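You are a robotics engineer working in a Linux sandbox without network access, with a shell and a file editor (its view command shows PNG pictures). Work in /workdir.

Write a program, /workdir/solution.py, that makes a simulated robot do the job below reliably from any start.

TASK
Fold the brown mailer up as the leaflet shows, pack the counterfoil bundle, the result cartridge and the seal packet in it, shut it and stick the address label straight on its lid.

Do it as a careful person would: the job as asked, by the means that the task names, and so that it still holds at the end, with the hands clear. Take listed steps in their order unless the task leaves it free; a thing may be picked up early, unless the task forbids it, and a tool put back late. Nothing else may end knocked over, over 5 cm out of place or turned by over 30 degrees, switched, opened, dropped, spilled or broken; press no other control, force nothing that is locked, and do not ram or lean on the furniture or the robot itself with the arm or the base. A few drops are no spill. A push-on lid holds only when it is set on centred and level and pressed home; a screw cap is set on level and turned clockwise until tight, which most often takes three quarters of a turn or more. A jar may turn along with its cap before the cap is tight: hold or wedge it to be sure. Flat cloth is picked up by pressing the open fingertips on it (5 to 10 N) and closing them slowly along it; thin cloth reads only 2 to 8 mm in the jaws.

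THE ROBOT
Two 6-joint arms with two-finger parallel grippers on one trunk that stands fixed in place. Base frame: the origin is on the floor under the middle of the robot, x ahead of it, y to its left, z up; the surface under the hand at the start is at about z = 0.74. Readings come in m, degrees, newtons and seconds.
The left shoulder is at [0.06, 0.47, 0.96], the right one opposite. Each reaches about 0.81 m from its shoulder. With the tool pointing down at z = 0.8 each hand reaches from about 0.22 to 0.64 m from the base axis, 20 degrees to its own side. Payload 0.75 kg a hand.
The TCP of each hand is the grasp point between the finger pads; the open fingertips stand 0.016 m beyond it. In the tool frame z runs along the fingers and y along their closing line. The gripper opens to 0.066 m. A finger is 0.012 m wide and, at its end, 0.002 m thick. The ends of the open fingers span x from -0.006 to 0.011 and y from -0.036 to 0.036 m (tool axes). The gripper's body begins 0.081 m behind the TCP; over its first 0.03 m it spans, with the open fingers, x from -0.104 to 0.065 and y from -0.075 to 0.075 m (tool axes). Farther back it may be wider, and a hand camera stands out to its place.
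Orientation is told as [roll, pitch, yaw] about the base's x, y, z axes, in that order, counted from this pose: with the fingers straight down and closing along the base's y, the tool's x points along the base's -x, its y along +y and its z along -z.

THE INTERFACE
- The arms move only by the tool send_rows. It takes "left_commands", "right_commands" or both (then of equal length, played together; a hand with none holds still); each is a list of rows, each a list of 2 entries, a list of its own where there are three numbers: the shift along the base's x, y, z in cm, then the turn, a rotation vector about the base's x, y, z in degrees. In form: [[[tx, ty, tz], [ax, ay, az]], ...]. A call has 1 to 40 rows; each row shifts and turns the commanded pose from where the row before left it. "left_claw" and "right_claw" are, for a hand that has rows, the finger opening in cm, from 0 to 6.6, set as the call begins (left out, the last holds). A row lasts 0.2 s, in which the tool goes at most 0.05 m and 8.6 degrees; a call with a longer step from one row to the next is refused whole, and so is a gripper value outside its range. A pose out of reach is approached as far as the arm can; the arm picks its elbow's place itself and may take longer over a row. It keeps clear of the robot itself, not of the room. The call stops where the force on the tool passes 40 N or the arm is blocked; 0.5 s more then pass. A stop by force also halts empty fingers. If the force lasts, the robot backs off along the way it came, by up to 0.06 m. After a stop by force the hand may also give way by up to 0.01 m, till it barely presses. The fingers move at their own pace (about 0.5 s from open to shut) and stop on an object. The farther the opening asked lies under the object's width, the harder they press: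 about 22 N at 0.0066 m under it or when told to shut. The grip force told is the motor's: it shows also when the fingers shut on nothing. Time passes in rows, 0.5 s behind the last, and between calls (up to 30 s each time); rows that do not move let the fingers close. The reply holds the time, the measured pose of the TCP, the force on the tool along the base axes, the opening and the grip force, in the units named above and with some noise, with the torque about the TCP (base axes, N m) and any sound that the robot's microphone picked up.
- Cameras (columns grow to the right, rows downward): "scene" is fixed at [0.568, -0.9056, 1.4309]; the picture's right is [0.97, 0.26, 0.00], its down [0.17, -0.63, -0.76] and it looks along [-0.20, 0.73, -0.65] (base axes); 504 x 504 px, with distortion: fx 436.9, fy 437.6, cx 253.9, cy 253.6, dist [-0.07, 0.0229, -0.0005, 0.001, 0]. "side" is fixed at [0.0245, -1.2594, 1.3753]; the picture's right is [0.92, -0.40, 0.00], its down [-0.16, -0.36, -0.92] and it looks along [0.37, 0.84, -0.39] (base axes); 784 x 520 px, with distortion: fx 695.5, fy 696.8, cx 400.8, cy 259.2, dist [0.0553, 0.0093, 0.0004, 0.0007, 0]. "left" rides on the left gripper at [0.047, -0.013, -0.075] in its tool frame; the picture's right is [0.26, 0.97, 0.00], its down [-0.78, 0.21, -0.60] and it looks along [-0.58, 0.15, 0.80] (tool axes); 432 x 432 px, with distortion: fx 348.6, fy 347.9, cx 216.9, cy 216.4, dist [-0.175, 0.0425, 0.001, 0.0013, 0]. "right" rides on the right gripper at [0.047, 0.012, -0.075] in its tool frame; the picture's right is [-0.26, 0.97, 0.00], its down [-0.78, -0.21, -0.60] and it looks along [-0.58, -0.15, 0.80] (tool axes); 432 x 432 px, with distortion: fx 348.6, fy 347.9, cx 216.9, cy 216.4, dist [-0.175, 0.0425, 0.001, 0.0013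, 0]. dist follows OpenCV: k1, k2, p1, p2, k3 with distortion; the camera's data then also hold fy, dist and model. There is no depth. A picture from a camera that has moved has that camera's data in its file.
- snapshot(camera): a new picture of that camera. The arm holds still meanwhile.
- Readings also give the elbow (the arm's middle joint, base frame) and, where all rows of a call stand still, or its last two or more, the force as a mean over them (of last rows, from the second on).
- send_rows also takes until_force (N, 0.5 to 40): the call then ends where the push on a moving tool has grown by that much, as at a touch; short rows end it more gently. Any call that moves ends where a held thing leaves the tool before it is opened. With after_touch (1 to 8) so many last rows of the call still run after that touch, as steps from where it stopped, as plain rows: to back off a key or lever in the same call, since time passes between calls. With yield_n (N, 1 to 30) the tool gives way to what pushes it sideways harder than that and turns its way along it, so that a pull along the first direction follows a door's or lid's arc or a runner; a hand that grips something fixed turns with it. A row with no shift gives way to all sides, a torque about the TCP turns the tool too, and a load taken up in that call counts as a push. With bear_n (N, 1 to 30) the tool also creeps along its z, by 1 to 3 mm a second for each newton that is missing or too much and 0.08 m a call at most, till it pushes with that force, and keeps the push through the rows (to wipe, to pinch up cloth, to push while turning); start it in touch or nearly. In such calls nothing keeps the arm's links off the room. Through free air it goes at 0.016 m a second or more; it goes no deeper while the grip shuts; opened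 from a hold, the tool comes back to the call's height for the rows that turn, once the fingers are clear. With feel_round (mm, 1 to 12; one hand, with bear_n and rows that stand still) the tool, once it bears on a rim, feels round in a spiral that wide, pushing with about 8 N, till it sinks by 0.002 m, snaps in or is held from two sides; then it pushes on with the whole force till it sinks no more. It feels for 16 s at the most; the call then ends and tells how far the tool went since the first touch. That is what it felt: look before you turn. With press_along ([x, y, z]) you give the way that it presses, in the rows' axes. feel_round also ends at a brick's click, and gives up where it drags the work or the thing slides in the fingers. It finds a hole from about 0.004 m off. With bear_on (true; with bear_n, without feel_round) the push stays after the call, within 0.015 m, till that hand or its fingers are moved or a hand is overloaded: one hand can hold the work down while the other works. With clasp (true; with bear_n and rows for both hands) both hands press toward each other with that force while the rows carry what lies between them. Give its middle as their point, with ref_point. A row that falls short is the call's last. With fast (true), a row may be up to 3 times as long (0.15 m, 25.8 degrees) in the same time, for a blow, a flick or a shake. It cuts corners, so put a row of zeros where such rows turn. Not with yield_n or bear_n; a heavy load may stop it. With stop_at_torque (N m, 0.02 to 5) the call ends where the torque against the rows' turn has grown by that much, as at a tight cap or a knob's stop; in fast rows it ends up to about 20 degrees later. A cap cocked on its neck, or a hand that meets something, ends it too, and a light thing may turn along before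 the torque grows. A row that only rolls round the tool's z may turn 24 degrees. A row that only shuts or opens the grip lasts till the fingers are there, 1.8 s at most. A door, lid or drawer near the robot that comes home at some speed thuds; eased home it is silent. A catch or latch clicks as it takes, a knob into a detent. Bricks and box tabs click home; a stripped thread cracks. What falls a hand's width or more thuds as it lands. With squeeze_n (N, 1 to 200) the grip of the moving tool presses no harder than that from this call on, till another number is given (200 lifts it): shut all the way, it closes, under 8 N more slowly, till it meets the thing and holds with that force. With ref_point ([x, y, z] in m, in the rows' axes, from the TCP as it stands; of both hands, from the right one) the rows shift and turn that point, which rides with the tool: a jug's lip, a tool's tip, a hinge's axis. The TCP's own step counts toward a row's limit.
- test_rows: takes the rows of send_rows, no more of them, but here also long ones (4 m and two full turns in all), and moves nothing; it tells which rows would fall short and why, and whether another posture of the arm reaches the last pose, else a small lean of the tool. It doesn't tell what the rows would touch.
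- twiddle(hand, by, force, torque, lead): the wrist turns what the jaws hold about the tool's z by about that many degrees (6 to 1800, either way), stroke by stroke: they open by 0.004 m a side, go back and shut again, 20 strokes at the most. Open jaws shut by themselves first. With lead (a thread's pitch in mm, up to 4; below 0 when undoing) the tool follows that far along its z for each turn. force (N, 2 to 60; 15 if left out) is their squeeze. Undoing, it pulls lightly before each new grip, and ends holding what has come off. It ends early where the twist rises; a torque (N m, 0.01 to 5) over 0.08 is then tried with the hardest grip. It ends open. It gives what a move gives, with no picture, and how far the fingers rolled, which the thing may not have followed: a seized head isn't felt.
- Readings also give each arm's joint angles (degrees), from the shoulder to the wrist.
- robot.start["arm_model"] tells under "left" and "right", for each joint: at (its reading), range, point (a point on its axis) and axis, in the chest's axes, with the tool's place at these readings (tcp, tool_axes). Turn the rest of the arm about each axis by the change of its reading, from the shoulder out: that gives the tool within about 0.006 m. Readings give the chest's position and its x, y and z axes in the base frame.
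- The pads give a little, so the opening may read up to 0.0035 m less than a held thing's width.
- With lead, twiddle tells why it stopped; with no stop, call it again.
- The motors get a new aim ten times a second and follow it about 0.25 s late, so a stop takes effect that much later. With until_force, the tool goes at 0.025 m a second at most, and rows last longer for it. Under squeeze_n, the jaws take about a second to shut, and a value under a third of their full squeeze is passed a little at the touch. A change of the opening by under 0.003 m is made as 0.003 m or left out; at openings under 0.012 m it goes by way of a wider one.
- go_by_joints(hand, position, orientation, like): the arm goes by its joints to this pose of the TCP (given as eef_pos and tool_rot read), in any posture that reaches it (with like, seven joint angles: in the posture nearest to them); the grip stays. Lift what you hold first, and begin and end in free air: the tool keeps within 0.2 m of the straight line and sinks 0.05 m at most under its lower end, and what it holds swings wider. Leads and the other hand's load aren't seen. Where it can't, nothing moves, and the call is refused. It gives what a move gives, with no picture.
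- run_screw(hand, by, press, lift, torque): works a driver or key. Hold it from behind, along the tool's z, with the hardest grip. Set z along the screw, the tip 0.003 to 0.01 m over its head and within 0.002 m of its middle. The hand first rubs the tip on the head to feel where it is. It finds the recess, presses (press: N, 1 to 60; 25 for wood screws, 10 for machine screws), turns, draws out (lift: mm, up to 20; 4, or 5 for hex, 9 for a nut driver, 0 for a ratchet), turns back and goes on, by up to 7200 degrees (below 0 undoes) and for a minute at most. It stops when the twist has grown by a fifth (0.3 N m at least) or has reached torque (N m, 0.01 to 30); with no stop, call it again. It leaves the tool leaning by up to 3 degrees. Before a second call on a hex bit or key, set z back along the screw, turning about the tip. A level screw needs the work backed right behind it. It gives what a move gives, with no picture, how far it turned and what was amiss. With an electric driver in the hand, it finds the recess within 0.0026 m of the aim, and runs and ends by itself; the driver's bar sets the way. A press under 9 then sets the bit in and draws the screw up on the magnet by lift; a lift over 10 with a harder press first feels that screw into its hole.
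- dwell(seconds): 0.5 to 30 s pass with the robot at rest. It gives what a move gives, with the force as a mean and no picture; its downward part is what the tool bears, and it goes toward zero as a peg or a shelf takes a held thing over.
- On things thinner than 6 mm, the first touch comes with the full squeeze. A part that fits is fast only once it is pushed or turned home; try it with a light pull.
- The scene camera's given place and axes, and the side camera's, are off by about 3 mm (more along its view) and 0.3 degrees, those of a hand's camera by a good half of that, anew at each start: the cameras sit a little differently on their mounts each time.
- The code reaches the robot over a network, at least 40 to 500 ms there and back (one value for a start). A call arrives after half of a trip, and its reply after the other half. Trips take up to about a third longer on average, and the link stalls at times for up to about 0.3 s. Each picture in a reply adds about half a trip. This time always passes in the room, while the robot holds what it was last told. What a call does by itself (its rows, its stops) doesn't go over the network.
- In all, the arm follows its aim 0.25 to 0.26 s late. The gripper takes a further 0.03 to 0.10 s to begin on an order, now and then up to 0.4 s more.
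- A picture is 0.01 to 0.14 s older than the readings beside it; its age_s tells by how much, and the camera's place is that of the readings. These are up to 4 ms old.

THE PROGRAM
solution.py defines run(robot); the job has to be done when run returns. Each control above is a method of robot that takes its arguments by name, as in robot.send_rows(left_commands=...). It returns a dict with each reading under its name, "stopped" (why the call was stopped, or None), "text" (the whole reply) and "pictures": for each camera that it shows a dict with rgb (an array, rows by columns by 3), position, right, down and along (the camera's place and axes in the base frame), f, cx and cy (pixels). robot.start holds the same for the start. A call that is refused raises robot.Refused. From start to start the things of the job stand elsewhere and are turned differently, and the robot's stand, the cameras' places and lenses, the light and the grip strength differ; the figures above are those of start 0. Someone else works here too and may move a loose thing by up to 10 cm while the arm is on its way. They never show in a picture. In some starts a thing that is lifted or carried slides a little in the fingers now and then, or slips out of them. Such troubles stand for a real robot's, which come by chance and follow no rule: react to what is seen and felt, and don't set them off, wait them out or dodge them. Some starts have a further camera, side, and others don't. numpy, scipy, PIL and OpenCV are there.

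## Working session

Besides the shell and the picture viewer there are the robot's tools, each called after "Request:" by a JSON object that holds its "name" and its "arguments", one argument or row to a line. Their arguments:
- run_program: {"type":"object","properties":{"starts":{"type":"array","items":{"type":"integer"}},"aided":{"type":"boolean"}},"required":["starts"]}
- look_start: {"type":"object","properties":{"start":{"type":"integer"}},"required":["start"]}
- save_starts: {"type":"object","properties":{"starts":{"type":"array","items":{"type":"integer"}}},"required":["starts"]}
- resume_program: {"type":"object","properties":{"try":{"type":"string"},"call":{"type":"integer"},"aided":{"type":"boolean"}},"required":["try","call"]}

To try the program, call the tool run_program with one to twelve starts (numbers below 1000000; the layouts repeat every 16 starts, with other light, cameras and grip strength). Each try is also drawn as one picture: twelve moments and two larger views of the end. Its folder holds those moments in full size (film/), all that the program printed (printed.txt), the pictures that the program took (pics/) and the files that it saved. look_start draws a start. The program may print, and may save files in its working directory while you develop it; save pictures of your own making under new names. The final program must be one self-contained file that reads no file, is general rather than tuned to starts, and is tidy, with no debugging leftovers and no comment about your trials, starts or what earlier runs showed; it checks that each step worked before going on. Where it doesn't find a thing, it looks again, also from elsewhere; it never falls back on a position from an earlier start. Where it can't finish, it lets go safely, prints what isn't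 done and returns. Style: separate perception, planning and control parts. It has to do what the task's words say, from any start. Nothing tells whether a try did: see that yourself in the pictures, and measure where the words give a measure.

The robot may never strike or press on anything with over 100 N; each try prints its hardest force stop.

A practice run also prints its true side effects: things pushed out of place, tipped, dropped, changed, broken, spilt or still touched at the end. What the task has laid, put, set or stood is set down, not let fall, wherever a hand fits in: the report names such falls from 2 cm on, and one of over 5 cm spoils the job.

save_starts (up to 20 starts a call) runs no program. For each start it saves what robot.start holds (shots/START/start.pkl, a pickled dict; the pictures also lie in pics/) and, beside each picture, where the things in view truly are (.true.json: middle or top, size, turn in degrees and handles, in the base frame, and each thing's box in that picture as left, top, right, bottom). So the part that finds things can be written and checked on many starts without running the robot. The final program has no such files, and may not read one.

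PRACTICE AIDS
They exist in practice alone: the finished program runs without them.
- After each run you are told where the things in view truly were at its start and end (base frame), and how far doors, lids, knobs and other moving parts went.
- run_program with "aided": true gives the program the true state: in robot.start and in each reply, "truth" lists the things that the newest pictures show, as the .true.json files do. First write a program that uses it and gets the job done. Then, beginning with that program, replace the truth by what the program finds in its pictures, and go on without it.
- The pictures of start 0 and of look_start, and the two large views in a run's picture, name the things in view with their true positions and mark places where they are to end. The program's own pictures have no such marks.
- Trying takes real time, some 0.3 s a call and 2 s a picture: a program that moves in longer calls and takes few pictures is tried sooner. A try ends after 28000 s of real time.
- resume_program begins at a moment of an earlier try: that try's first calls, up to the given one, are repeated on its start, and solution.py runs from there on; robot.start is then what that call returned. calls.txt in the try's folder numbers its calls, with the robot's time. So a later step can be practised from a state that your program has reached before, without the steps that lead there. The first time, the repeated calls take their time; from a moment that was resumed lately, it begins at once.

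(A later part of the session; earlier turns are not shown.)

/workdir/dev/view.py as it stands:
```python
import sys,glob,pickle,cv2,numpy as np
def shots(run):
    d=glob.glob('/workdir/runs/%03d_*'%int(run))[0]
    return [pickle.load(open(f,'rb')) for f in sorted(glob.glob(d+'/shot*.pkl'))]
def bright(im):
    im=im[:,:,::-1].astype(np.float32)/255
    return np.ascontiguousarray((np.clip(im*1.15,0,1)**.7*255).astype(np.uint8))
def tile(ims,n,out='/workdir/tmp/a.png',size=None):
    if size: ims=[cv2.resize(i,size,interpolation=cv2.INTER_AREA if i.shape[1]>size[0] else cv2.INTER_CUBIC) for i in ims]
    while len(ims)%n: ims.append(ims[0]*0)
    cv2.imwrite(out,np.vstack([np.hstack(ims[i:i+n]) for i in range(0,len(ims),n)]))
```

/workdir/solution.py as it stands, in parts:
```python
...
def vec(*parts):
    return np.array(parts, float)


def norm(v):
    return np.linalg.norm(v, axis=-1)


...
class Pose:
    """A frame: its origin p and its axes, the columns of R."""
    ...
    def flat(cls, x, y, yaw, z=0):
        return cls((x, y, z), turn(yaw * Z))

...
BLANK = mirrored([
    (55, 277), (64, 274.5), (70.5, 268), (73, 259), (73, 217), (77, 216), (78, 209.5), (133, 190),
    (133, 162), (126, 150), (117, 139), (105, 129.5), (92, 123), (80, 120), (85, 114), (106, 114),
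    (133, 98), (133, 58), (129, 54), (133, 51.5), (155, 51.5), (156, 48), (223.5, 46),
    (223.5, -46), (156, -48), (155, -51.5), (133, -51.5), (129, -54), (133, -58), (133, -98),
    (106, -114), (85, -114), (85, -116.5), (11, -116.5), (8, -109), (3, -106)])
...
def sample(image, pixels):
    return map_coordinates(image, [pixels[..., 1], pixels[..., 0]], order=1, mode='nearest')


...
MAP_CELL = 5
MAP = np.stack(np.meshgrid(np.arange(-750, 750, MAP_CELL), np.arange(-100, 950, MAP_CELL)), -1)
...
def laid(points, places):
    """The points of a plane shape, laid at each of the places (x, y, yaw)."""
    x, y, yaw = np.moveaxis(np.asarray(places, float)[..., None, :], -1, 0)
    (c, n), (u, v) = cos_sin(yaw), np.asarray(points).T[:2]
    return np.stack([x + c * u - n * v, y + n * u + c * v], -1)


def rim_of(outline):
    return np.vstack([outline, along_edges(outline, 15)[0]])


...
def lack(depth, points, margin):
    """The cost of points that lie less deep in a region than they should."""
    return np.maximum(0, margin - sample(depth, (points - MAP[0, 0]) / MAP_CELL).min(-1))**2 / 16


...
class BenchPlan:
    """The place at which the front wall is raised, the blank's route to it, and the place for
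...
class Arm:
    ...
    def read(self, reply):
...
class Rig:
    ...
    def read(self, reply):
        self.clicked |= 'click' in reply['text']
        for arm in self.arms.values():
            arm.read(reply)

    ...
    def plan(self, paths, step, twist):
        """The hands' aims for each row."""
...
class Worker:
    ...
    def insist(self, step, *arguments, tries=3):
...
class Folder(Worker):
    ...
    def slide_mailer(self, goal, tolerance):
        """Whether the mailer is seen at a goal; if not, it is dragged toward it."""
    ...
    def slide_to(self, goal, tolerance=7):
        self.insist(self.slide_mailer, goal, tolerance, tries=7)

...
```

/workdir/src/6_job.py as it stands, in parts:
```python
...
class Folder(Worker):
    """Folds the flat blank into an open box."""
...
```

```bash
cd /workdir; cat tmp/plan.py; cat tmp/mc.py; grep -n "route" dev/x4.py dev/harness.py dev/mock.py src/*.py | cut -c1-220; grep -h ^shift runs/08[569]*/log.txt runs/094*/log.txt | sed -E 's/.*blank/blank/; s/things.*label/label/'
```

```text
exec(open('/workdir/dev/lib.py').read())
def survey_of(run):
    V=views_of(run,range(28)); c=Calibration()
    for v in V: v.pose=v.told
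    blank=c.see_blank(V); things={t:find_thing(t,V) or true_pose(V[-1].d['truth'][t.name])*Pose.flat(0,0,90) for t in THINGS}; label=true_pose(V[-1].d['truth']['address label'])*Pose(75*Z)
    covered = cells_within(blank.outer(at_height(BLANK, 0)),*(things[t].outer(footprint(t, 12)) for t in THINGS))
    bare=bare_bench(V,covered)
    return V,c,blank,things,label,bare,BenchPlan(bare,label,blank)
def draw(things,plan,bare,extra=()):
    im=np.zeros(bare.shape+(3,),np.uint8); im[bare]=200; im[plan.aside<0]//=2; im[plan.free<0,2]=255
    for t,p in list(things.items())+list(extra): im[cells_within(p.outer(footprint(t)))]=(255,0,0) if (t,p) not in extra else (0,200,0)
    return cv2.resize(im[50:190][::-1,:230],None,fx=2.5,fy=2.5,interpolation=cv2.INTER_NEAREST)
if __name__=='__main__':
    ims=[]
    for run in sys.argv[1:]:
        V,c,blank,things,label,bare,plan=survey_of(run); ims.append(draw(things,plan,bare))
    ims+=[cv2.resize(bright(V[k].raw),ims[0].shape[1::-1]) for k in (0,2)]
    tile(ims,2)
exec(open('/workdir/dev/lib.py').read())
D={**pickle.load(open('/workdir/tmp/mc0.pkl','rb')),**pickle.load(open('/workdir/tmp/mc1.pkl','rb'))}
#

class R: start=pickle.load(open('/workdir/shots/0/start.pkl','rb'))
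def moved(job,thing,rng,d,stage):
    p=job.things[thing]
    others=[q.outer(footprint(o,10)) for o,q in job.things.items() if q and o!=thing]
    mailer=job.place.outer(at_height(BLANK if stage=='room' else rectangle(-100,100,-62,62),0))
    ok=depth_in(d['bare']&~cells_within(mailer,*others))
    for _ in range(200):
        q=Pose(p.p+rng.uniform(35,100)*np.r_[cos_sin(rng.uniform(0,360)),0],p.R)
        if not lack(ok,q.outer(rim_of(footprint(thing)))[:,:2],8) and min(norm((q.p-shoulder(h))[:2]) for h in SIDE)<float(sys.argv[3]): return q
    return p
def trial(n,seed,plan):
    d=D[n]; rng=np.random.default_rng(seed); job=Job(R); job.rig.calibration.joints=d['joints']
    job.place,job.label,job.plan=Pose(*d['blank']),Pose(*d['label']),plan
    job.things={t:Pose(*d['things'][t.name]) for t in THINGS}; log=[]; when=[-1 if seed==0 else rng.integers(0,5)]; stage=['room']; packed=set()
    def carry(thing,c):
        when[0]-=1
        if when[0]==-1:
            job.things[thing]=moved(job,thing,rng,d,stage[0]); log.append('%s moved %s'%(thing.name[:3],job.things[thing].p[:2].round())); return False
        job.things[thing]=c.goal; log.append('%s %s %s'%(thing.name[:3],c.hand[0],'box' if c.box else c.goal.p[:2].round()))
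        if c.box: packed.add(thing)
        return True
    job.carry=carry; job.lies_in_box=lambda t:t in packed; job.survey=lambda:True; job.rig.anchor=lambda h:0; job.locate=lambda *a:0
    try:
        job.make_room(); stage[0]='pack'; job.place=plan.work_place
        job.angles.update({'front wall':90,'back wall':90,**{f'{s} {e} ear':90 for s in SIDE for e in('front','back')}})
        for s in SIDE: job.angles.update(zip(side_panels(s),(90,94,85.5)))
        job.pack_things(); return True,log
    except Failure as e: return False,log+[str(e)]
if __name__=='__main__':
  for n in eval(sys.argv[1]):
    d=D[n]; plan=BenchPlan(d['bare'],Pose(*d['label']),Pose(*d['blank'])); t=time.time(); bad=0
    for seed in range(int(sys.argv[2])):
        ok,log=trial(n,seed,plan); bad+=not ok
        if not ok or seed==0: print(n,seed,ok,'; '.join(log),flush=True)
    print('layout',n,'bad',bad,round(time.time()-t),'s',flush=True)
dev/x4.py:9:    log('shift',tape.shift.p.round(1),[len(s) for s in job.rig.calibration.sightings],'blank',P3(job.place),'things',[P3(p) for p in job.things.values()],'label',P3(job.label),'route',job.plan and [P3(p) for 
dev/mock.py:91:run(r); print('mock',r.n,'calls',round(r.t),'s',os.popen('grep -e EXC -e ^shift log.txt | sed s/.*route//').read().strip())
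src/4b_bench.py:79:    """The place at which the front wall is raised, the blank's route to it, and the place for
src/4b_bench.py:90:        self.route = [Pose.flat(*stop) for stop in way]
src/9_run.py:33:        for stop in self.plan.route[:-1]:
blank 147,416,-25 label 405,396,5 route ['0,402,0', '0,372,0']
blank 115,337,-8 label 431,290,-18 route ['0,402,0', '0,372,0']
blank 83,286,-30 label 363,234,-35 route ['0,402,0', '0,372,0']
blank 101,337,-2 label 477,342,23 route ['0,402,0', '0,372,0']
blank 26,414,132 label 291,513,36 route ['17,403,99', '9,391,66', '0,380,33', '0,402,0', '0,372,0']
blank -58,334,50 label 228,419,-21 route ['-69,362,25', '-80,390,0', '-60,352,0']
blank 207,321,-21 label 458,384,-12 route ['0,402,0', '0,372,0']
blank 147,416,-25 label 405,396,5 route ['0,402,0', '0,372,0']
blank 132,299,-3 label 407,425,14 route ['0,402,0', '0,372,0']
blank -170,386,-4 label 283,513,-4 route ['-80,402,0', '0,372,0']
blank -80,348,32 label 374,474,30 route ['0,402,0', '0,372,0']
blank 102,345,30 label 418,551,-10 route ['0,402,0', '0,372,0']
blank 20,319,-25 label 391,413,-2 route ['0,402,0', '0,372,0']
blank 114,339,-8 label 430,293,-17 route ['0,402,0', '0,372,0']
blank 101,336,-2 label -201,229,90 route ['0,402,0', '25,396,0']
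blank 209,319,-21 label 459,381,-12 route ['0,402,0', '0,372,0']
blank -58,334,50 label 226,419,-22 route ['-69,360,25', '-80,386,0', '-60,352,0']
blank -33,337,3 label 384,489,-2 route ['0,402,0', '0,372,0']
blank 148,416,-25 label 406,395,5 route ['0,402,0', '0,372,0']
blank 113,340,-8 label 430,294,-17 route ['0,402,0', '0,372,0']
blank 136,298,-3 label 411,424,14 route ['0,402,0', '0,372,0']
blank 4,338,0 label 357,430,-9 route ['0,402,0', '0,372,0']
blank -171,385,-4 label 282,513,-4 route ['-25,386,0', '0,372,0']
blank -82,347,32 label 372,474,30 route ['0,402,0', '0,372,0']
blank 207,322,-21 label 457,385,-12 route ['0,402,0', '0,372,0']
blank 81,285,-30 label 362,234,-35 route ['0,402,0', '0,372,0']
blank 101,335,-2 label 477,342,23 route ['0,402,0', '0,372,0']
blank 104,345,30 label 420,550,-10 route ['0,402,0', '0,372,0']
blank 25,319,-25 label 395,412,-3 route ['0,402,0', '0,372,0']
blank 17,381,38 label 256,598,28 route ['0,402,0', '0,372,0']
blank 44,349,37 label 372,507,20 route ['0,402,0', '0,372,0']
blank 24,415,133 label 289,514,36 route ['12,407,99', '0,400,66', '0,401,33', '0,402,0', '0,372,0']
blank -57,335,50 label 229,420,-22 route ['-69,363,25', '-80,390,0', '-60,352,0']
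blank -35,337,3 label 381,490,-2 route ['0,402,0', '0,372,0']
blank -169,385,-4 label 283,513,-4 route ['-75,398,0', '0,372,0']
```

```bash
cd /workdir; cp solution.py tmp/prev_sol.py; cp -r src tmp/src_before_route; ./ed 4b <<'E'
        way = self.best_way(vec(*blank.p[:2], blank.yaw), self.front_place.p)
        self.route = [Pose.flat(*stop) for stop in way]
        passed = np.linspace(np.vstack([(*blank.p[:2], blank.yaw), way[:-1]]), way,
                             12).reshape(-1, 3)
=====
        way = self.best_way(blank)
        passed = np.linspace(way[:-1], way[1:], 12).reshape(-1, 3)
#####
    def best_way(self, start, goal):
.....
                          for a, b in zip(ends, ends[1:])])
=====
    def best_way(self, blank):
        """The stops (x, y, yaw) of a slide to the front place that keeps off all that stands."""
        def margin_from(end):
            there = sample(self.free, (laid(rim_of(BLANK), end) - MAP[0, 0]) / MAP_CELL).min()
            return np.minimum(24, there + norm((passed - end) * (1, 1, 3)) / 5)

        start, goal = vec(*blank.p[:2], blank.yaw), self.front_place.p
        vias = np.mgrid[-120:121:20, 300:441:20, 0:1.1:.25].reshape(3, -1).T * (1, 1, start[2])
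        vias = np.vstack([goal, vias])
        passed = np.vstack([np.linspace(start, vias, 21)[1:], np.linspace(vias, goal, 21)[1:]])
        margin = np.minimum(margin_from(start), margin_from(goal))
        cost = (lack(self.free, laid(rim_of(BLANK), passed), margin).max(0)
                + lack(self.on_bench, laid([(-95, 0), (95, 0)], vias * (1, 1, 0)), 30)
                + (norm(vias - start) + norm(vias - goal)) / 100 + (vias != goal).any(1))
        ends = [start, vias[cost.argmin()], goal][:3 if cost.argmin() else 2]
        return np.vstack([start] + [np.linspace(a, b, 2 + int(abs(b[2] - a[2]) / 48))[1:]
                                    for a, b in zip(ends, ends[1:])])
E
./ed 9 <<'E'
    def set_out(self):
        for stop in self.plan.route[:-1]:
            self.slide_to(stop, 20)
        self.slide_to(self.plan.front_place)
=====
    def follow_route(self):
        """Slides the blank on from where it lies; False if it gets stuck."""
        return all(any(self.slide_mailer(Pose.flat(*stop), 15) for _ in range(4))
                   for stop in self.plan.best_way(self.place)[1:])

    def set_out(self):
        self.insist(self.follow_route)
        self.slide_to(self.plan.front_place)
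E
sed -n 9p dev/x4.py
cat > tmp/routes.py <<'E'
exec(open('/workdir/dev/lib.py').read())
D={**pickle.load(open('/workdir/tmp/mc0.pkl','rb')),**pickle.load(open('/workdir/tmp/mc1.pkl','rb'))}
for n,d in sorted(D.items()):
    t=time.time(); plan=BenchPlan(d['bare'],Pose(*d['label']),Pose(*d['blank'])); way=plan.best_way(Pose(*d['blank']))
    cl=[int(sample(plan.free,(laid(rim_of(BLANK),p)-MAP[0,0])/MAP_CELL).min()) for a,b in zip(way,way[1:]) for p in np.linspace(a,b,6)]
    print(n,way.round().astype(int).tolist(),cl,round(time.time()-t,1))
    if n==13: print(plan.best_way(Pose.flat(14,451,48)).round())
E
./build x4; python3 tmp/routes.py; grep -l "label -201" runs/089*/log.txt
```

```text
    log('shift',tape.shift.p.round(1),[len(s) for s in job.rig.calibration.sightings],'blank',P3(job.place),'things',[P3(p) for p in job.things.values()],'label',P3(job.label),'route',job.plan and [P3(p) for p in job.plan.route+[job.plan.work_place]]); return r
0 [[147, 416, -25], [120, 420, -25], [0, 402, 0]] [2, 5, 6, 8, 9, 11, 11, 28, 46, 68, 87, 111] 0.4
1 [[114, 339, -8], [100, 340, -2], [0, 402, 0]] [24, 23, 24, 23, 24, 25, 25, 27, 40, 58, 64, 63] 0.3
2 [[132, 299, -3], [0, 402, 0]] [46, 34, 41, 62, 63, 70] 0.3
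3 [[3, 338, 0], [0, 402, 0]] [1, 9, 20, 32, 43, 42] 0.3
4 [[-170, 386, -4], [-80, 402, 0]] [75, 60, 45, 31, 16, 5] 0.3
5 [[-80, 348, 32], [0, 402, 0]] [156, 147, 125, 95, 77, 35] 0.3
6 [[208, 320, -21], [0, 402, 0]] [2, 50, 59, 88, 79, 35] 0.3
7 [[83, 286, -30], [0, 360, -15], [0, 402, 0]] [37, 24, 34, 26, 28, 51, 51, 64, 59, 51, 50, 57] 0.4
8 [[101, 336, -2], [0, 402, 0]] [65, 82, 99, 102, 79, 56] 0.3
9 [[102, 345, 30], [0, 402, 0]] [99, 107, 118, 131, 139, 134] 0.3
10 [[20, 319, -25], [0, 360, -6], [0, 402, 0]] [51, 46, 38, 28, 24, 30, 30, 32, 35, 39, 42, 33] 0.3
11 [[17, 381, 38], [0, 402, 0]] [28, 24, 33, 52, 45, 43] 0.3
12 [[44, 348, 36], [0, 402, 0]] [72, 79, 83, 73, 46, 24] 0.3
13 [[26, 414, 132], [11, 409, 99], [-5, 405, 66], [-20, 400, 33], [0, 402, 0]] [57, 69, 91, 93, 87, 81, 81, 78, 75, 73, 74, 58, 58, 36, 22, 24, 29, 34, 34, 27, 24, 24, 28, 34] 0.3
[[ 14. 451.  48.]
 [-20. 420.  48.]
 [-10. 411.  24.]
 [  0. 402.   0.]]
14 [[-58, 334, 50], [-80, 360, 25], [-80, 390, 0]] [55, 44, 35, 27, 24, 28, 28, 28, 28, 26, 24, 4] 0.3
15 [[-35, 337, 3], [0, 402, 0]] [138, 122, 107, 92, 77, 62] 0.3
```

```bash
cd /workdir; ./ed 4b <<'E'
np.minimum(24, there
=====
np.minimum(21, there
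#####
 / 100 + (vias != goal).any(1))
=====
 / 100 + 1.5 * (vias != goal).any(1))
E
sed -i 's/job.plan.route+\[job.plan.work_place\]/[Pose.flat(*s) for s in job.plan.best_way(job.place)[1:]]+[job.plan.work_place]/' dev/x4.py; ./build x4; python3 tmp/routes.py | cut -c1-170; grep -l "label -201" runs/0*/log.txt; cat src/3b_things.py; cat src/8_label.py
```

```text
0 [[147, 416, -25], [120, 420, -25], [0, 402, 0]] [2, 5, 6, 8, 9, 11, 11, 28, 46, 68, 87, 111] 0.4
1 [[114, 339, -8], [0, 402, 0]] [24, 17, 20, 43, 64, 63] 0.3
2 [[132, 299, -3], [0, 402, 0]] [46, 34, 41, 62, 63, 70] 0.3
3 [[3, 338, 0], [0, 402, 0]] [1, 9, 20, 32, 43, 42] 0.3
4 [[-170, 386, -4], [-80, 402, 0]] [75, 60, 45, 31, 16, 5] 0.3
5 [[-80, 348, 32], [0, 402, 0]] [156, 147, 125, 95, 77, 35] 0.3
6 [[208, 320, -21], [0, 402, 0]] [2, 50, 59, 88, 79, 35] 0.3
7 [[83, 286, -30], [40, 320, -23], [0, 402, 0]] [37, 30, 26, 26, 34, 34, 34, 21, 34, 58, 45, 57] 0.3
8 [[101, 336, -2], [0, 402, 0]] [65, 82, 99, 102, 79, 56] 0.3
9 [[102, 345, 30], [0, 402, 0]] [99, 107, 118, 131, 139, 134] 0.3
10 [[20, 319, -25], [0, 360, -6], [0, 402, 0]] [51, 46, 38, 28, 24, 30, 30, 32, 35, 39, 42, 33] 0.3
11 [[17, 381, 38], [0, 402, 0]] [28, 24, 33, 52, 45, 43] 0.3
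12 [[44, 348, 36], [0, 402, 0]] [72, 79, 83, 73, 46, 24] 0.3
13 [[26, 414, 132], [11, 409, 99], [-5, 405, 66], [-20, 400, 33], [0, 402, 0]] [57, 69, 91, 93, 87, 81, 81, 78, 75, 73, 74, 58, 58, 36, 22, 24, 29, 34, 34, 27, 24, 24, 28
[[ 14. 451.  48.]
 [-20. 420.  48.]
 [-10. 411.  24.]
 [  0. 402.   0.]]
14 [[-58, 334, 50], [-80, 360, 25], [-80, 390, 0]] [55, 44, 35, 27, 24, 28, 28, 28, 28, 26, 24, 4] 0.3
15 [[-35, 337, 3], [0, 402, 0]] [138, 122, 107, 92, 77, 62] 0.3
runs/086_start56/log.txt
# --------------------------------------------------------------------------------------------
# Perception: the things to pack, the label and the bare bench
# --------------------------------------------------------------------------------------------

def grid_about(centre, reach, cell):
    steps = np.arange(-reach, reach, cell)
    return np.stack(np.meshgrid(centre[0] + steps, centre[1] + steps), -1)


def colour_mask(thing, view):
    tint = view.tint / norm(thing.tint)
    share = tint @ unit(thing.tint)
    coloured = ((share > .5) & (share < 2.5) & (share > .85 * norm(tint))
                & (view.light > thing.least_light * np.percentile(view.light, 80)))
    return cv2.morphologyEx(np.uint8(coloured), cv2.MORPH_OPEN, np.ones((2, 2)))


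def sight_thing(thing, view, grid, floor):
    """The patches of a thing's colour and size in a picture: the pose of each, and its misfit."""
    width, length, height = thing.size
    cell = grid[0, 1, 0] - grid[0, 0, 0]
    seen = view.from_above(colour_mask(thing, view), at_height(grid, floor + height)) > .5
    disc = cv2.getStructuringElement(cv2.MORPH_ELLIPSE, (int(24 / cell) | 1,) * 2)
    joined = cv2.morphologyEx(np.uint8(seen), cv2.MORPH_CLOSE, disc)
    count, patches = cv2.connectedComponents(joined)
    areas = np.bincount(patches[seen], minlength=count) * cell**2 / (length * width)
    eye, found = view.pose.p, []
    for k in np.flatnonzero((areas > .15) & (areas < 2)):
        as_top = cv2.convexHull(np.float32(grid[seen & (patches == k)]))[:, 0]
        as_bottom = as_top + (as_top - eye[:2]) * height / (eye[2] - floor - height)
        area, footprint = cv2.intersectConvexConvex(as_top, np.float32(as_bottom))
        if area > .6 * length * width:
            corners = cv2.boxPoints(cv2.minAreaRect(footprint))
            across, along = sorted(np.diff(corners[:3], axis=0), key=norm)
            found.append((Pose.flat(*corners.mean(0), angle_of(*across), floor),
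                          abs(norm(along) - length) + abs(norm(across) - width)
                          + 40 * (1 - area / norm(along) / norm(across))))
    return found


def find_thing(thing, views, near=None, floor=0):
    """The pose of a thing's underside, where the pictures best agree on it; or None."""
    grid = grid_about((0, 450), 750, 2) if near is None else grid_about(near, 190, 1)
    found = [(pose, 26 - off) for view in views
             for pose, off in sight_thing(thing, view, grid, floor) if off < 22]

    def support(pair):
        return pair[1] + sum(merit for pose, merit in found if norm(pose.p - pair[0].p) < 25)

    return max(found, key=support)[0] if found else None


def glimpses(thing, views):
    """The places within reach where most of a thing's colour shows, the likeliest first."""
    seen = sum(view.from_above(colour_mask(thing, view), at_height(MAP, thing.size[2] / 2))
               for view in views)
    blobs = gaussian_filter(seen, 15 / MAP_CELL) - 2 * gaussian_filter(seen, 60 / MAP_CELL)
    peaks = ((blobs == maximum_filter(blobs, 100 // MAP_CELL)) & (blobs > .08)
             & (abs(MAP - (0, 450)) < (650, 250)).all(-1))
    return list(MAP[peaks][np.argsort(-blobs[peaks])][:2])


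def slide_in_grip(thing, view, pose):
    """By how much a held thing lies ahead of where it should, seen by its end; None if unsure."""
    _, length, height = thing.size
    grid = np.stack(np.meshgrid(np.arange(-8, 9), np.arange(-25, 25, .5) - length / 2), -1)
    seen = view.from_above(colour_mask(thing, view),
                           pose.outer(at_height(grid, height))).mean(1) > .5
    return seen.argmax() / 2 - 25 if seen.any() and not seen[0] else None


def mean_under(image, outline, yaw):
    """For each cell of the map, an image's mean within an outline that is laid there."""
    shape = np.zeros((61, 61), np.float32)
    cv2.fillPoly(shape, [np.int32(outline @ turn(-yaw * Z)[:2, :2] / MAP_CELL + 30.5)], 1)
    return cv2.filter2D(np.float32(image), -1, shape / shape.sum(), borderType=cv2.BORDER_CONSTANT)


def find_label(views, doubted):
    """The label's rough pose, as a printed light patch on the feeder's dark top; or None."""
    beside = mirrored([(57, 100), (57, -4), (33, -4), (33, 43)])
    near = (norm(MAP - shoulder('right')[:2]) < FULL_STRETCH) & (MAP[..., 1] > PLATFORM[:, 1].max())
    yaws, total = np.arange(0, 360, 5), 0
    for view in views:
        paper = cv2.morphologyEx(view.rgb[..., 2], cv2.MORPH_CLOSE, np.ones((5, 5)))
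        level, ink = (view.from_above(image, at_height(MAP, FEEDER_HEIGHT))
                      for image in (paper, 1 - view.rgb[..., 2] / paper))
        level /= np.percentile(level[near & (level > 0)], 85)
        signs = ((np.interp(level, (.4, 1), (-1, 1)), .85 * LABEL),
                 (np.interp(ink, (.02, .08), (0, 2.5)), .7 * LABEL),
                 (np.interp(level, (.1, .22, .55, .8), (0, 1, 1, -1)), beside))
        total += np.array([np.min([mean_under(*sign, yaw) for sign in signs], 0).clip(0)**2
                           for yaw in yaws])
    total *= near
    for pose in doubted:
        alike = abs(wrapped(yaws - pose.yaw)) < 30
        total[alike] /= 1 + (norm(MAP - pose.p[:2]) < 50)
    k, row, column = np.unravel_index(total.argmax(), total.shape)
    return Pose.flat(*MAP[row, column], yaws[k], FEEDER_HEIGHT) if total.max() > .5 else None


def fit_label(views, pose, level=True):
    """Moves the label onto its edges in close pictures; None if it is not there."""
    restraint = .01 + vec(0, 0, 1, 1, 1, 0) * (1e6 if level else .1)
    points, ways = along_edges(at_height(LABEL, 0), 2.5)
    images = [np.log(30 + cv2.morphologyEx(view.rgb[..., 2], cv2.MORPH_CLOSE, np.ones((11, 11))))
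              for view in views]
    for reach in (24, 14, 8, 4):
        def pixels(change):
            return [view.pixels(pose.nudged(change).outer(points)) for view in views]

        normals = [view.normals(pose.outer(points), ways @ pose.R.T) for view in views]
        edges = [steepest_fall(*parts, reach)
                 for parts in zip(images, pixels(np.zeros(6)), normals)]
        found, fall = (np.concatenate(part) for part in zip(*edges))

        def misfit(change):
            return ((np.vstack(pixels(change)) - found) * np.vstack(normals)).sum(1) * (fall > .012)

        change, off, _ = robust_fit(misfit, np.zeros(6), reach / 8, restraint)
        pose = pose.nudged(change)
    edged = np.mean((fall > .012) & (abs(off) < 2.5))
    inside = pose.outer(at_height(grid_about((0, 0), 22, 1), 0))
    printed = max(np.mean(view.from_above(image - np.log(30 + view.rgb[..., 2]), inside) > .2)
                  for view, image in zip(views, images))
    return pose if edged > .5 and printed > .06 else None


def near_edge(cells):
    """The straight line, as a y for each column of the map, at which a region mostly begins."""
    x, first = MAP[0, :, 0], MAP[cells.argmax(0), 0, 1]
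    lines = (y + slope * x for y, slope in product(range(150, 350, 2), np.arange(-.4, .4, .01)))
    return max(lines, key=lambda line: np.sum(abs(line - first) < MAP_CELL))


def bare_bench(views, covered):
    """The cells of the map that are seen to be bench top, or that only loose things cover."""
    bare = np.zeros_like(covered)
    for view in views:
        plain = gaussian_gradient_magnitude(np.log(view.light), 1) < .022
        plain &= view.lit & (norm(cv2.blur(view.tint, (3, 3))) < .12)
        count, patches = cv2.connectedComponents(cv2.erode(np.uint8(plain), np.ones((3, 3))))
        pixels = view.pixels(at_height(MAP, 0))
        seen = map_coordinates(patches, [pixels[..., 1], pixels[..., 0]], order=0) * ~covered
        beside = np.bincount(seen[maximum_filter(covered, 13)], minlength=count) > 40
        bare |= (seen > 0) & beside[seen] & (MAP[..., 1] > PLATFORM[:, 1].max())
    bare = maximum_filter(cv2.erode(np.uint8(bare), np.ones((3, 3))), 5) > 0
    bare &= MAP[..., 1] > near_edge(bare | covered) - MAP_CELL
    if not bare.any():
        raise Failure('the bench top is not to be seen')
    bare |= covered & cells_within(cv2.convexHull(np.float32(MAP[bare]))[:, 0])
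    return cv2.morphologyEx(np.uint8(bare), cv2.MORPH_CLOSE, np.ones((7, 7))) > 0


class Labeller(Worker):
    """Takes the label off its feeder and sticks it on the shut lid."""

    def see_label(self, guess):
        """The label's pose on the feeder, from two close looks; None if it is not there."""
        views = []
        for angles in ((0, 15, 10), (0, -20, 30), (-15, 0, 90), (0, -25, 170), (20, -20, 20),
                       (0, 0, 60)):
            look = looking_at('right', guess.p, hand_axes('right', *angles), 230)
            if len(views) < 2 and self.rig.arms['right'].trouble([look]) < 1:
                self.travel('right', [look], FULL_OPENING)
                views.append(self.rig.view('right'))
        return fit_label(views, guess) if views else None

    def choose_pinch(self):
        """The flattest and straightest pinch on the label (pitch, yaw) that there is room for."""
        costs = {(pitch, yaw): self.rig.arms['right'].trouble(peeling_path(self.label, pitch, yaw))
                 + (pitch / 25)**2 + abs(yaw) / 10
                 for pitch, yaw in product(range(25, 61, 5), range(-64, 65, 8))}
        pinches = sorted((pinch for pinch in costs if costs[pinch] < np.inf), key=costs.get)
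        for pinch in pinches:
            path = peeling_path(self.label, *pinch)
            if pinch == pinches[0]:
                self.travel('right', path[:1], 26)
            if self.rig.allows('right', path):
                return pinch
        raise Failure('there is no room for a hand at the label')

    def laying_pitch(self, place, yaw):
        """The least pitch at which the right hand can lay the label on a box, or None."""
        for pitch in (18, 21, 24):
            path = [label_pinch(back, z, pitch + steeper, yaw).within(place * LABEL_SPOT)
                    for back, z, steeper in ((0, 7, 0), (24, 13, 0), (27, 24, 8))]
            if self.rig.arms['right'].trouble(path) < .1:
                return pitch
        return None

    def turn_box_for(self, yaw):
        """Slides the shut box to where the label can be laid on it from this side."""
        places = [Pose.flat(*place)
                  for place in product((-30, 0, 30), (385, 400), range(-50, 51, 10))]
        places = [place for place in places if self.laying_pitch(place, yaw) == 18]
        if places:
            self.stand_by('right')
            self.slide_to(min(places, key=lambda place: norm(place.p - self.place.p)
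                              + abs(place.yaw + .7 * yaw)), 15)

    def peel_label(self, pitch, yaw):
        path = peeling_path(self.label, pitch, yaw)
        self.travel('right', path[:3], 26)
        self.rig.move({'right': path[3]}, step=6, rest=1)
        self.rig.grip(['right'], 0, rest=2)
        self.rig.move({'right': path[4:]}, step=4)

    def held_label(self, yaw):
        """The pinched label's pose over its spot on the lid; None if it is not seen there."""
        spot = self.place * LABEL_SPOT
        for angles in ((36, 5, -65), (5, 0, 60), (12, 0, 0)):
            look = looking_at('left', spot.p + 30 * Z, hand_axes('left', *angles), 245)
            self.travel('left', [eased('left', look)])
            hanging = self.rig.arms['right'].tips * label_pinch(0, 0, -5, yaw).inverse()
            if seen := fit_label([self.rig.view('left')], hanging, level=False):
                return spot.inverse() * seen
        return None

    def lay_label(self, yaw):
        """Lays the pinched label on the lid, as the left camera sees it; False if none is held."""
        def holding(z, back=0, steeper=0):
            return label_pinch(back, z, pitch + steeper, yaw).within(spot)

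        def presser(z, force=0):
            return Aim(z * Z, hand_axes('left', 25, 10, 0), -force * Z).within(far_end)

        far_end = LABEL_SPOT * Pose.flat(-yaw / 4, 20, yaw)
        self.locate(['left'])
        spot, pitch = LABEL_SPOT, self.laying_pitch(self.place, yaw) or 27
        self.travel('right', [holding(115).within(self.place)])
        self.go('right', holding(48), step=15)
        off = self.held_label(yaw)
        if not off:
            return False
        spot = LABEL_SPOT * Pose.flat(*off.p[:2], off.yaw).inverse()
        self.go('right', [holding(45), holding(7)], step=4)
        self.go('left', [presser(85).shifted(-100 * far_end.R[:, 0]), presser(45), presser(7)], 6)
        self.go('left', presser(0, 7), step=3, rest=2)
        self.go('right', holding(10), 8, rest=1)
        self.go('right', [holding(11, 7), holding(13, 17), holding(24, 20, 8)], step=3)
        self.go('right', [holding(65, 22, 8), holding(75, 22, 8).shifted(150 * self.place.R[0])])
        self.go('left', self.way_off('left', 20 * Z))
        return True

    def press_label(self):
        hand = 'right' if self.place.outer(LABEL_SPOT.p)[0] > 0 else 'left'
        self.stand_by(OTHER[hand])
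        self.go(hand,
                [self.above(hand), Aim(50 * Z, hand_axes(hand, 0, -10, 0)).within(LABEL_SPOT)])
        for opening, y in product((14, 42), (28, 10, -10, -28)):
            spot = Aim((0, y, 0), hand_axes(hand, 0, -10, 0)).within(LABEL_SPOT)
            self.go(hand, spot.shifted(10 * Z), opening)
            self.go(hand, [spot.shifted(3 * Z)] + [spot.shifted(ZERO, -9 * Z)] * 4
                    + [spot.shifted(10 * Z)], step=4)

    def label_on_lid(self):
        """The label's pose in the mailer's frame, or None if it does not lie flat on the lid."""
        self.stand_by('right')
        self.go('left', [self.above('left'),
                         looking_at('left', LABEL_SPOT.p, hand_axes('left', 15, 20, 0), 220)],
                FULL_OPENING, rest=1)
        seen = fit_label([self.rig.view('left')], self.place * LABEL_SPOT)
        return seen and self.place.inverse() * seen

    def search_label(self, views):
        """The label's pose on its feeder, by these pictures or by more."""
        doubted = []
        for x, y, spin in ((380, 450, 0), (330, 300, 60), (300, 550, 30), (450, 380, -20),
                           (350, 430, 90)):
            if guess := views and find_label(views, doubted):
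                if label := self.see_label(guess):
                    return label
                doubted.append(guess)
            look = looking_at('right', vec(x, y, 40), hand_axes('right', 0, 10, spin), 380)
            if self.rig.arms['right'].trouble([look]) < np.inf:
                self.travel('right', [look], FULL_OPENING)
                views = views[-2:] + [self.rig.view('right')]
        raise Failure('the address label is not to be found')

    def stick_label(self):
        self.stand_by('left')
        self.label = self.see_label(self.label) or self.search_label([])
        pitch, yaw = self.choose_pinch()
        if not self.laying_pitch(self.place, yaw):
            self.turn_box_for(yaw)
        self.peel_label(pitch, yaw)
        return self.lay_label(yaw)

    def smooth_label(self):
        self.press_label()
        seen = self.label_on_lid()
        if seen and abs(seen.yaw) > 8:
            raise Failure(f'the label is stuck {abs(seen.yaw):.0f} degrees askew')
        return seen
```

```bash
cd /workdir; python3 dev/wrap.py; ./build x4; time ./mockall
```

```text
-- 0 " did not work in 3 tries') [('f', 2480), ('set_out', 2329), ('insist', 1354)]
-- 1 " did not work in 3 tries') [('f', 2480), ('set_out', 2329), ('insist', 1354)]
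-- 2 " did not work in 3 tries') [('f', 2480), ('set_out', 2329), ('insist', 1354)]
-- 3 " did not work in 3 tries') [('f', 2480), ('set_out', 2329), ('insist', 1354)]
-- 4 " did not work in 3 tries') [('f', 2480), ('set_out', 2329), ('insist', 1354)]
-- 5 " did not work in 3 tries') [('f', 2480), ('set_out', 2329), ('insist', 1354)]
-- 6 " did not work in 3 tries') [('f', 2480), ('set_out', 2329), ('insist', 1354)]
-- 7 " did not work in 3 tries') [('f', 2480), ('set_out', 2329), ('insist', 1354)]
-- 8 " did not work in 3 tries') [('f', 2480), ('set_out', 2329), ('insist', 1354)]
-- 9 " did not work in 3 tries') [('f', 2480), ('set_out', 2329), ('insist', 1354)]
-- 10 " did not work in 3 tries') [('f', 2480), ('set_out', 2329), ('insist', 1354)]
-- 11 " did not work in 3 tries') [('f', 2480), ('set_out', 2329), ('insist', 1354)]
-- 12 " did not work in 3 tries') [('f', 2480), ('set_out', 2329), ('insist', 1354)]
-- 13 " did not work in 3 tries') [('f', 2480), ('set_out', 2329), ('insist', 1354)]
-- 14 " did not work in 3 tries') [('f', 2480), ('set_out', 2329), ('insist', 1354)]
-- 15 " did not work in 3 tries') [('f', 2480), ('set_out', 2329), ('insist', 1354)]
real	1m17.761s
user	2m27.635s
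sys	0m3.833s
```

```bash
cd /workdir; grep -n "slide\|drag" dev/mock.py; cat mockall
```

```text
73:Calibration.see_blank=see; _slide=Folder.slide_to
74:def slide(s,goal,*a):
79:    s.rise=count; _slide(s,goal,*a); del s.rise
80:Folder.slide_to=slide
86:find_thing=lambda th,*a:AT[th]; slide_in_grip=lambda *a:0; fit_label=lambda v,p,**k:p; find_label=lambda v,d:TT['address label']*Pose(75*Z)
#!/bin/bash
cd /workdir; for k in 0 1; do (for n in $(seq $k 2 15); do python3 dev/mock.py $n ${1:-8} ${2:-0} 2>&1 | sed -E "s/^mock [0-9]+ calls [0-9]+ s \[[^]]*\]//" | grep . > tmp/mock_$n.txt; done) & done; wait; for n in $(seq 0 15); do [ -s tmp/mock_$n.txt ] && echo "-- $n $(cat tmp/mock_$n.txt | cut -c1-250)"; done
```

```bash
cd /workdir; sed -n 70,82p dev/mock.py; python3 - <<'E'
s=open('/workdir/dev/mock.py').read()
s=s.replace("Folder.slide_to=slide\n","Folder.slide_to=slide\n_dp=Folder.drag_pressed\ndef dp(s,goal,spots):\n    _dp(s,goal,spots); s.place=goal\nFolder.drag_pressed=dp\n")
open('/workdir/dev/mock.py','w').write(s)
E
./mockall
```

```text
Rig.__init__=init
TT={t['name']:true_pose(t) for t in r.T if 'yaw' in t and 'centre' in t}; AT={th:TT[th.name]*Pose.flat(0,0,90) for th in THINGS}
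def see(s,v): s.sightings=[[]]; return TT['brown mailer']
Calibration.see_blank=see; _slide=Folder.slide_to
def slide(s,goal,*a):
    rise=s.rise; n=[0]
    def count():
        rise(); n[0]+=1
        if n[0]==2: s.place=goal
    s.rise=count; _slide(s,goal,*a); del s.rise
Folder.slide_to=slide
def near(s):
    s.agreement=1
```

Request:
{"name": "run_program", "arguments": {
  "starts": [125,128,129,133,134,135,138,140,141,142],
  "aided": true
}}

```text
start 125: the program ran to its end; ended at 1108 s after 550 calls; force stops 0; side effects: none; picture: runs/097_start125/film.png
truly, at the start (base frame, m): brown mailer middle [0.42, -0.024, 0.741], turned 43.0 degrees; counterfoil bundle middle [0.442, 0.365, 0.748], turned -74.0 degrees; brown mailer inside top [0.418, -0.021, 0.743], turned 43.0 degrees; result cartridge middle [0.28, 0.377, 0.748], turned 41.0 degrees; seal packet middle [0.563, 0.278, 0.748], turned -127.0 degrees; address label middle [0.52, -0.289, 0.815], turned -53.0 degrees; brown mailer right lid wing middle [0.382, 0.167, 0.741], turned to 0.0 degrees (shut 90.0, open 0.0); brown mailer tuck flap middle [0.254, 0.156, 0.741], turned to -0.0 degrees (shut 90.0, open 0.0); brown mailer lid middle [0.307, 0.098, 0.741], turned to -0.0 degrees (shut 90.0, open 0.0); brown mailer right back ear middle [0.443, 0.11, 0.741], turned to 0.0 degrees (shut 90.0, open 0.0); brown mailer left back ear middle [0.285, -0.036, 0.741], turned to 0.0 degrees (shut 90.0, open 0.0); brown mailer left outer wall middle [0.332, -0.106, 0.741], turned to -0.0 degrees (shut 90.0, open 0.0); brown mailer left wall top middle [0.305, -0.13, 0.741], turned to -0.0 degrees (shut 90.0, open 0.0); brown mailer left inner wall middle [0.28, -0.154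, 0.741], turned to -0.0 degrees (shut 90.0, open 0.0); brown mailer back wall middle [0.363, 0.038, 0.741], turned to -0.0 degrees (shut 90.0, open 0.0); brown mailer left lid wing middle [0.234, 0.03, 0.741], turned to 0.0 degrees (shut 90.0, open 0.0)
truly, at the end (base frame, m): brown mailer middle [0.398, 0.006, 0.741], turned -87.0 degrees; counterfoil bundle middle [0.402, 0.006, 0.768], turned -177.0 degrees; brown mailer inside top [0.402, 0.006, 0.743], turned -87.0 degrees; result cartridge middle [0.398, 0.034, 0.751], turned -179.0 degrees; seal packet middle [0.404, -0.019, 0.751], turned -177.0 degrees; address label middle [0.403, -0.015, 0.806], turned -86.0 degrees; brown mailer lid middle [0.398, 0.006, 0.804], turned to 91.5 degrees (shut 90.0, open 0.0); brown mailer right wall top middle [0.403, -0.08, 0.806], turned to 93.2 degrees (shut 90.0, open 0.0); brown mailer front wall middle [0.346, 0.003, 0.774], turned to 89.2 degrees (shut 90.0, open 0.0); brown mailer tuck flap middle [0.349, 0.003, 0.773], turned to 88.1 degrees (shut 90.0, open 0.0); brown mailer left wall top middle [0.393, 0.091, 0.806], turned to 93.9 degrees (shut 90.0, open 0.0); brown mailer right lid wing middle [0.404, -0.066, 0.781], turned to 103.2 degrees (shut 90.0, open 0.0); brown mailer right front ear middle [0.374, -0.081, 0.773], turned to 89.4 degrees (shut 90.0, open 0.0); brown mailer right inner wall middle [0.403, -0.076, 0.774], turned to 86.2 degrees (shut 90.0, open 0.0); brown mailer right outer wall middle [0.403, -0.083, 0.774], turned to 89.6 degrees (shut 90.0, open 0.0); brown mailer left lid wing middle [0.395, 0.079, 0.781], turned to 99.5 degrees (shut 90.0, open 0.0)
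truly, parts that move: brown mailer right lid wing turns from 90 (shut) to 0 (open) degrees: 0 at the start, 0 to 172 on the way, 103.2 at the end; brown mailer tuck flap turns from 90 (shut) to 0 (open) degrees: -0 at the start, -0 to 115 on the way, 88.1 at the end; brown mailer lid turns from 90 (shut) to 0 (open) degrees: -0 at the start, -0.6 to 91.5 on the way, 91.5 at the end; brown mailer right back ear turns from 90 (shut) to 0 (open) degrees: 0 at the start, 0 to 172 on the way, 89.5 at the end; brown mailer left back ear turns from 90 (shut) to 0 (open) degrees: 0 at the start, 0 to 172 on the way, 89.5 at the end; brown mailer left outer wall turns from 90 (shut) to 0 (open) degrees: -0 at the start, -0 to 90.4 on the way, 89.6 at the end; brown mailer left wall top turns from 90 (shut) to 0 (open) degrees: -0 at the start, -0.2 to 99.5 on the way, 93.9 at the end; brown mailer left inner wall turns from 90 (shut) to 0 (open) degrees: -0 at the start, -0 to 110.9 on the way, 85.5 at the end

start 128: the program ran to its end; ended at 1158 s after 558 calls; force stops 0; side effects: none; picture: runs/097_start128/film.png
truly, at the start (base frame, m): brown mailer middle [0.419, -0.15, 0.741], turned -115.0 degrees; counterfoil bundle middle [0.543, 0.123, 0.748], turned 85.0 degrees; brown mailer inside top [0.422, -0.152, 0.743], turned -115.0 degrees; result cartridge middle [0.469, 0.241, 0.748], turned 87.0 degrees; seal packet middle [0.573, 0.299, 0.748], turned -179.0 degrees; address label middle [0.398, -0.409, 0.815], turned -85.0 degrees; brown mailer left front ear middle [0.39, -0.017, 0.741], turned to -0.0 degrees (shut 90.0, open 0.0); brown mailer front wall middle [0.343, -0.114, 0.741], turned to 0.0 degrees (shut 90.0, open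 0.0); brown mailer right front ear middle [0.298, -0.212, 0.741], turned to -0.0 degrees (shut 90.0, open 0.0); brown mailer left inner wall middle [0.501, 0.024, 0.741], turned to -0.0 degrees (shut 90.0, open 0.0); brown mailer left wall top middle [0.486, -0.008, 0.741], turned to -0.0 degrees (shut 90.0, open 0.0); brown mailer right outer wall middle [0.367, -0.259, 0.741], turned to -0.0 degrees (shut 90.0, open 0.0); brown mailer left outer wall middle [0.47, -0.04, 0.741], turned to -0.0 degrees (shut 90.0, open 0.0); brown mailer right wall top middle [0.352, -0.292, 0.741], turned to -0.0 degrees (shut 90.0, open 0.0); brown mailer right inner wall middle [0.337, -0.323, 0.741], turned to -0.0 degrees (shut 90.0, open 0.0); brown mailer back wall middle [0.495, -0.186, 0.741], turned to -0.0 degrees (shut 90.0, open 0.0)
truly, at the end (base frame, m): brown mailer middle [0.384, -0.002, 0.741], turned -61.0 degrees; counterfoil bundle middle [0.387, 0.001, 0.768], turned -150.0 degrees; brown mailer inside top [0.388, 0.0, 0.743], turned -61.0 degrees; result cartridge middle [0.371, 0.024, 0.751], turned 28.0 degrees; seal packet middle [0.4, -0.024, 0.751], turned -151.0 degrees; address label middle [0.397, -0.022, 0.806], turned -62.0 degrees; brown mailer lid middle [0.384, -0.002, 0.804], turned to 91.5 degrees (shut 90.0, open 0.0); brown mailer right wall top middle [0.426, -0.076, 0.806], turned to 93.5 degrees (shut 90.0, open 0.0); brown mailer front wall middle [0.339, -0.027, 0.774], turned to 89.2 degrees (shut 90.0, open 0.0); brown mailer tuck flap middle [0.341, -0.026, 0.773], turned to 88.1 degrees (shut 90.0, open 0.0); brown mailer left wall top middle [0.342, 0.073, 0.806], turned to 93.9 degrees (shut 90.0, open 0.0); brown mailer right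 lid wing middle [0.421, -0.063, 0.781], turned to 103.2 degrees (shut 90.0, open 0.0); brown mailer right front ear middle [0.4, -0.09, 0.773], turned to 89.4 degrees (shut 90.0, open 0.0); brown mailer right inner wall middle [0.424, -0.073, 0.774], turned to 85.9 degrees (shut 90.0, open 0.0); label feeder middle [0.443, -0.405, 0.777], turned -85.0 degrees; brown mailer right outer wall middle [0.427, -0.079, 0.774], turned to 89.6 degrees (shut 90.0, open 0.0)
truly, parts that move: brown mailer left front ear turns from 90 (shut) to 0 (open) degrees: -0 at the start, -47.6 to 172 on the way, 89.5 at the end; brown mailer front wall turns from 90 (shut) to 0 (open) degrees: 0 at the start, 0 to 151.8 on the way, 89.2 at the end; brown mailer right front ear turns from 90 (shut) to 0 (open) degrees: -0 at the start, -47.6 to 172 on the way, 89.4 at the end; brown mailer left inner wall turns from 90 (shut) to 0 (open) degrees: -0 at the start, -0 to 110.7 on the way, 85.4 at the end; brown mailer left wall top turns from 90 (shut) to 0 (open) degrees: -0 at the start, -0.2 to 99.6 on the way, 93.9 at the end; brown mailer right outer wall turns from 90 (shut) to 0 (open) degrees: -0 at the start, -0.1 to 90.4 on the way, 89.6 at the end; brown mailer left outer wall turns from 90 (shut) to 0 (open) degrees: -0 at the start, -0 to 90.4 on the way, 89.6 at the end; brown mailer right wall top turns from 90 (shut) to 0 (open) degrees: -0 at the start, -0.2 to 99.4 on the way, 93.5 at the end

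start 129: the program ran to its end; ended at 1185 s after 520 calls; force stops 0; side effects: none; picture: runs/097_start129/film.png
truly, at the start (base frame, m): brown mailer middle [0.339, -0.114, 0.741], turned -98.0 degrees; counterfoil bundle middle [0.519, 0.205, 0.748], turned 155.0 degrees; brown mailer inside top [0.343, -0.115, 0.743], turned -98.0 degrees; result cartridge middle [0.379, 0.19, 0.748], turned -8.0 degrees; seal packet middle [0.498, 0.073, 0.748], turned 111.0 degrees; address label middle [0.29, -0.432, 0.815], turned -108.0 degrees; brown mailer left inner wall middle [0.366, 0.076, 0.741], turned to -0.0 degrees (shut 90.0, open 0.0); brown mailer left wall top middle [0.361, 0.041, 0.741], turned to -0.0 degrees (shut 90.0, open 0.0); brown mailer left outer wall middle [0.356, 0.006, 0.741], turned to -0.0 degrees (shut 90.0, open 0.0); brown mailer left front ear middle [0.273, 0.004, 0.741], turned to -0.0 degrees (shut 90.0, open 0.0); brown mailer right back ear middle [0.405, -0.232, 0.741], turned to 0.0 degrees (shut 90.0, open 0.0); brown mailer left back ear middle [0.436, -0.02, 0.741], turned to 0.0 degrees (shut 90.0, open 0.0); brown mailer right outer wall middle [0.321, -0.234, 0.741], turned to -0.0 degrees (shut 90.0, open 0.0); brown mailer right wall top middle [0.316, -0.269, 0.741], turned to -0.0 degrees (shut 90.0, open 0.0); brown mailer right inner wall middle [0.311, -0.304, 0.741], turned to -0.0 degrees (shut 90.0, open 0.0); brown mailer right lid wing middle [0.489, -0.238, 0.741], turned to 0.0 degrees (shut 90.0, open 0.0)
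truly, at the end (base frame, m): brown mailer middle [0.384, -0.002, 0.741], turned -49.0 degrees; counterfoil bundle middle [0.387, 0.004, 0.768], turned 41.0 degrees; brown mailer inside top [0.387, 0.0, 0.743], turned -49.0 degrees; result cartridge middle [0.366, 0.021, 0.751], turned -141.0 degrees; seal packet middle [0.404, -0.02, 0.751], turned -141.0 degrees; address label middle [0.395, -0.02, 0.806], turned -49.0 degrees; brown mailer lid middle [0.384, -0.002, 0.804], turned to 91.5 degrees (shut 90.0, open 0.0); brown mailer right wall top middle [0.439, -0.067, 0.806], turned to 93.2 degrees (shut 90.0, open 0.0); brown mailer front wall middle [0.345, -0.036, 0.774], turned to 89.2 degrees (shut 90.0, open 0.0); brown mailer tuck flap middle [0.347, -0.034, 0.773], turned to 88.1 degrees (shut 90.0, open 0.0); brown mailer left wall top middle [0.329, 0.062, 0.806], turned to 94.2 degrees (shut 90.0, open 0.0); brown mailer right lid wing middle [0.432, -0.056, 0.781], turned to 103.2 degrees (shut 90.0, open 0.0); brown mailer right front ear middle [0.417, -0.086, 0.773], turned to 89.4 degrees (shut 90.0, open 0.0); brown mailer right inner wall middle [0.437, -0.064, 0.774], turned to 86.1 degrees (shut 90.0, open 0.0); brown mailer left lid wing middle [0.338, 0.054, 0.781], turned to 100.7 degrees (shut 90.0, open 0.0); brown mailer right outer wall middle [0.442, -0.07, 0.774], turned to 89.6 degrees (shut 90.0, open 0.0)
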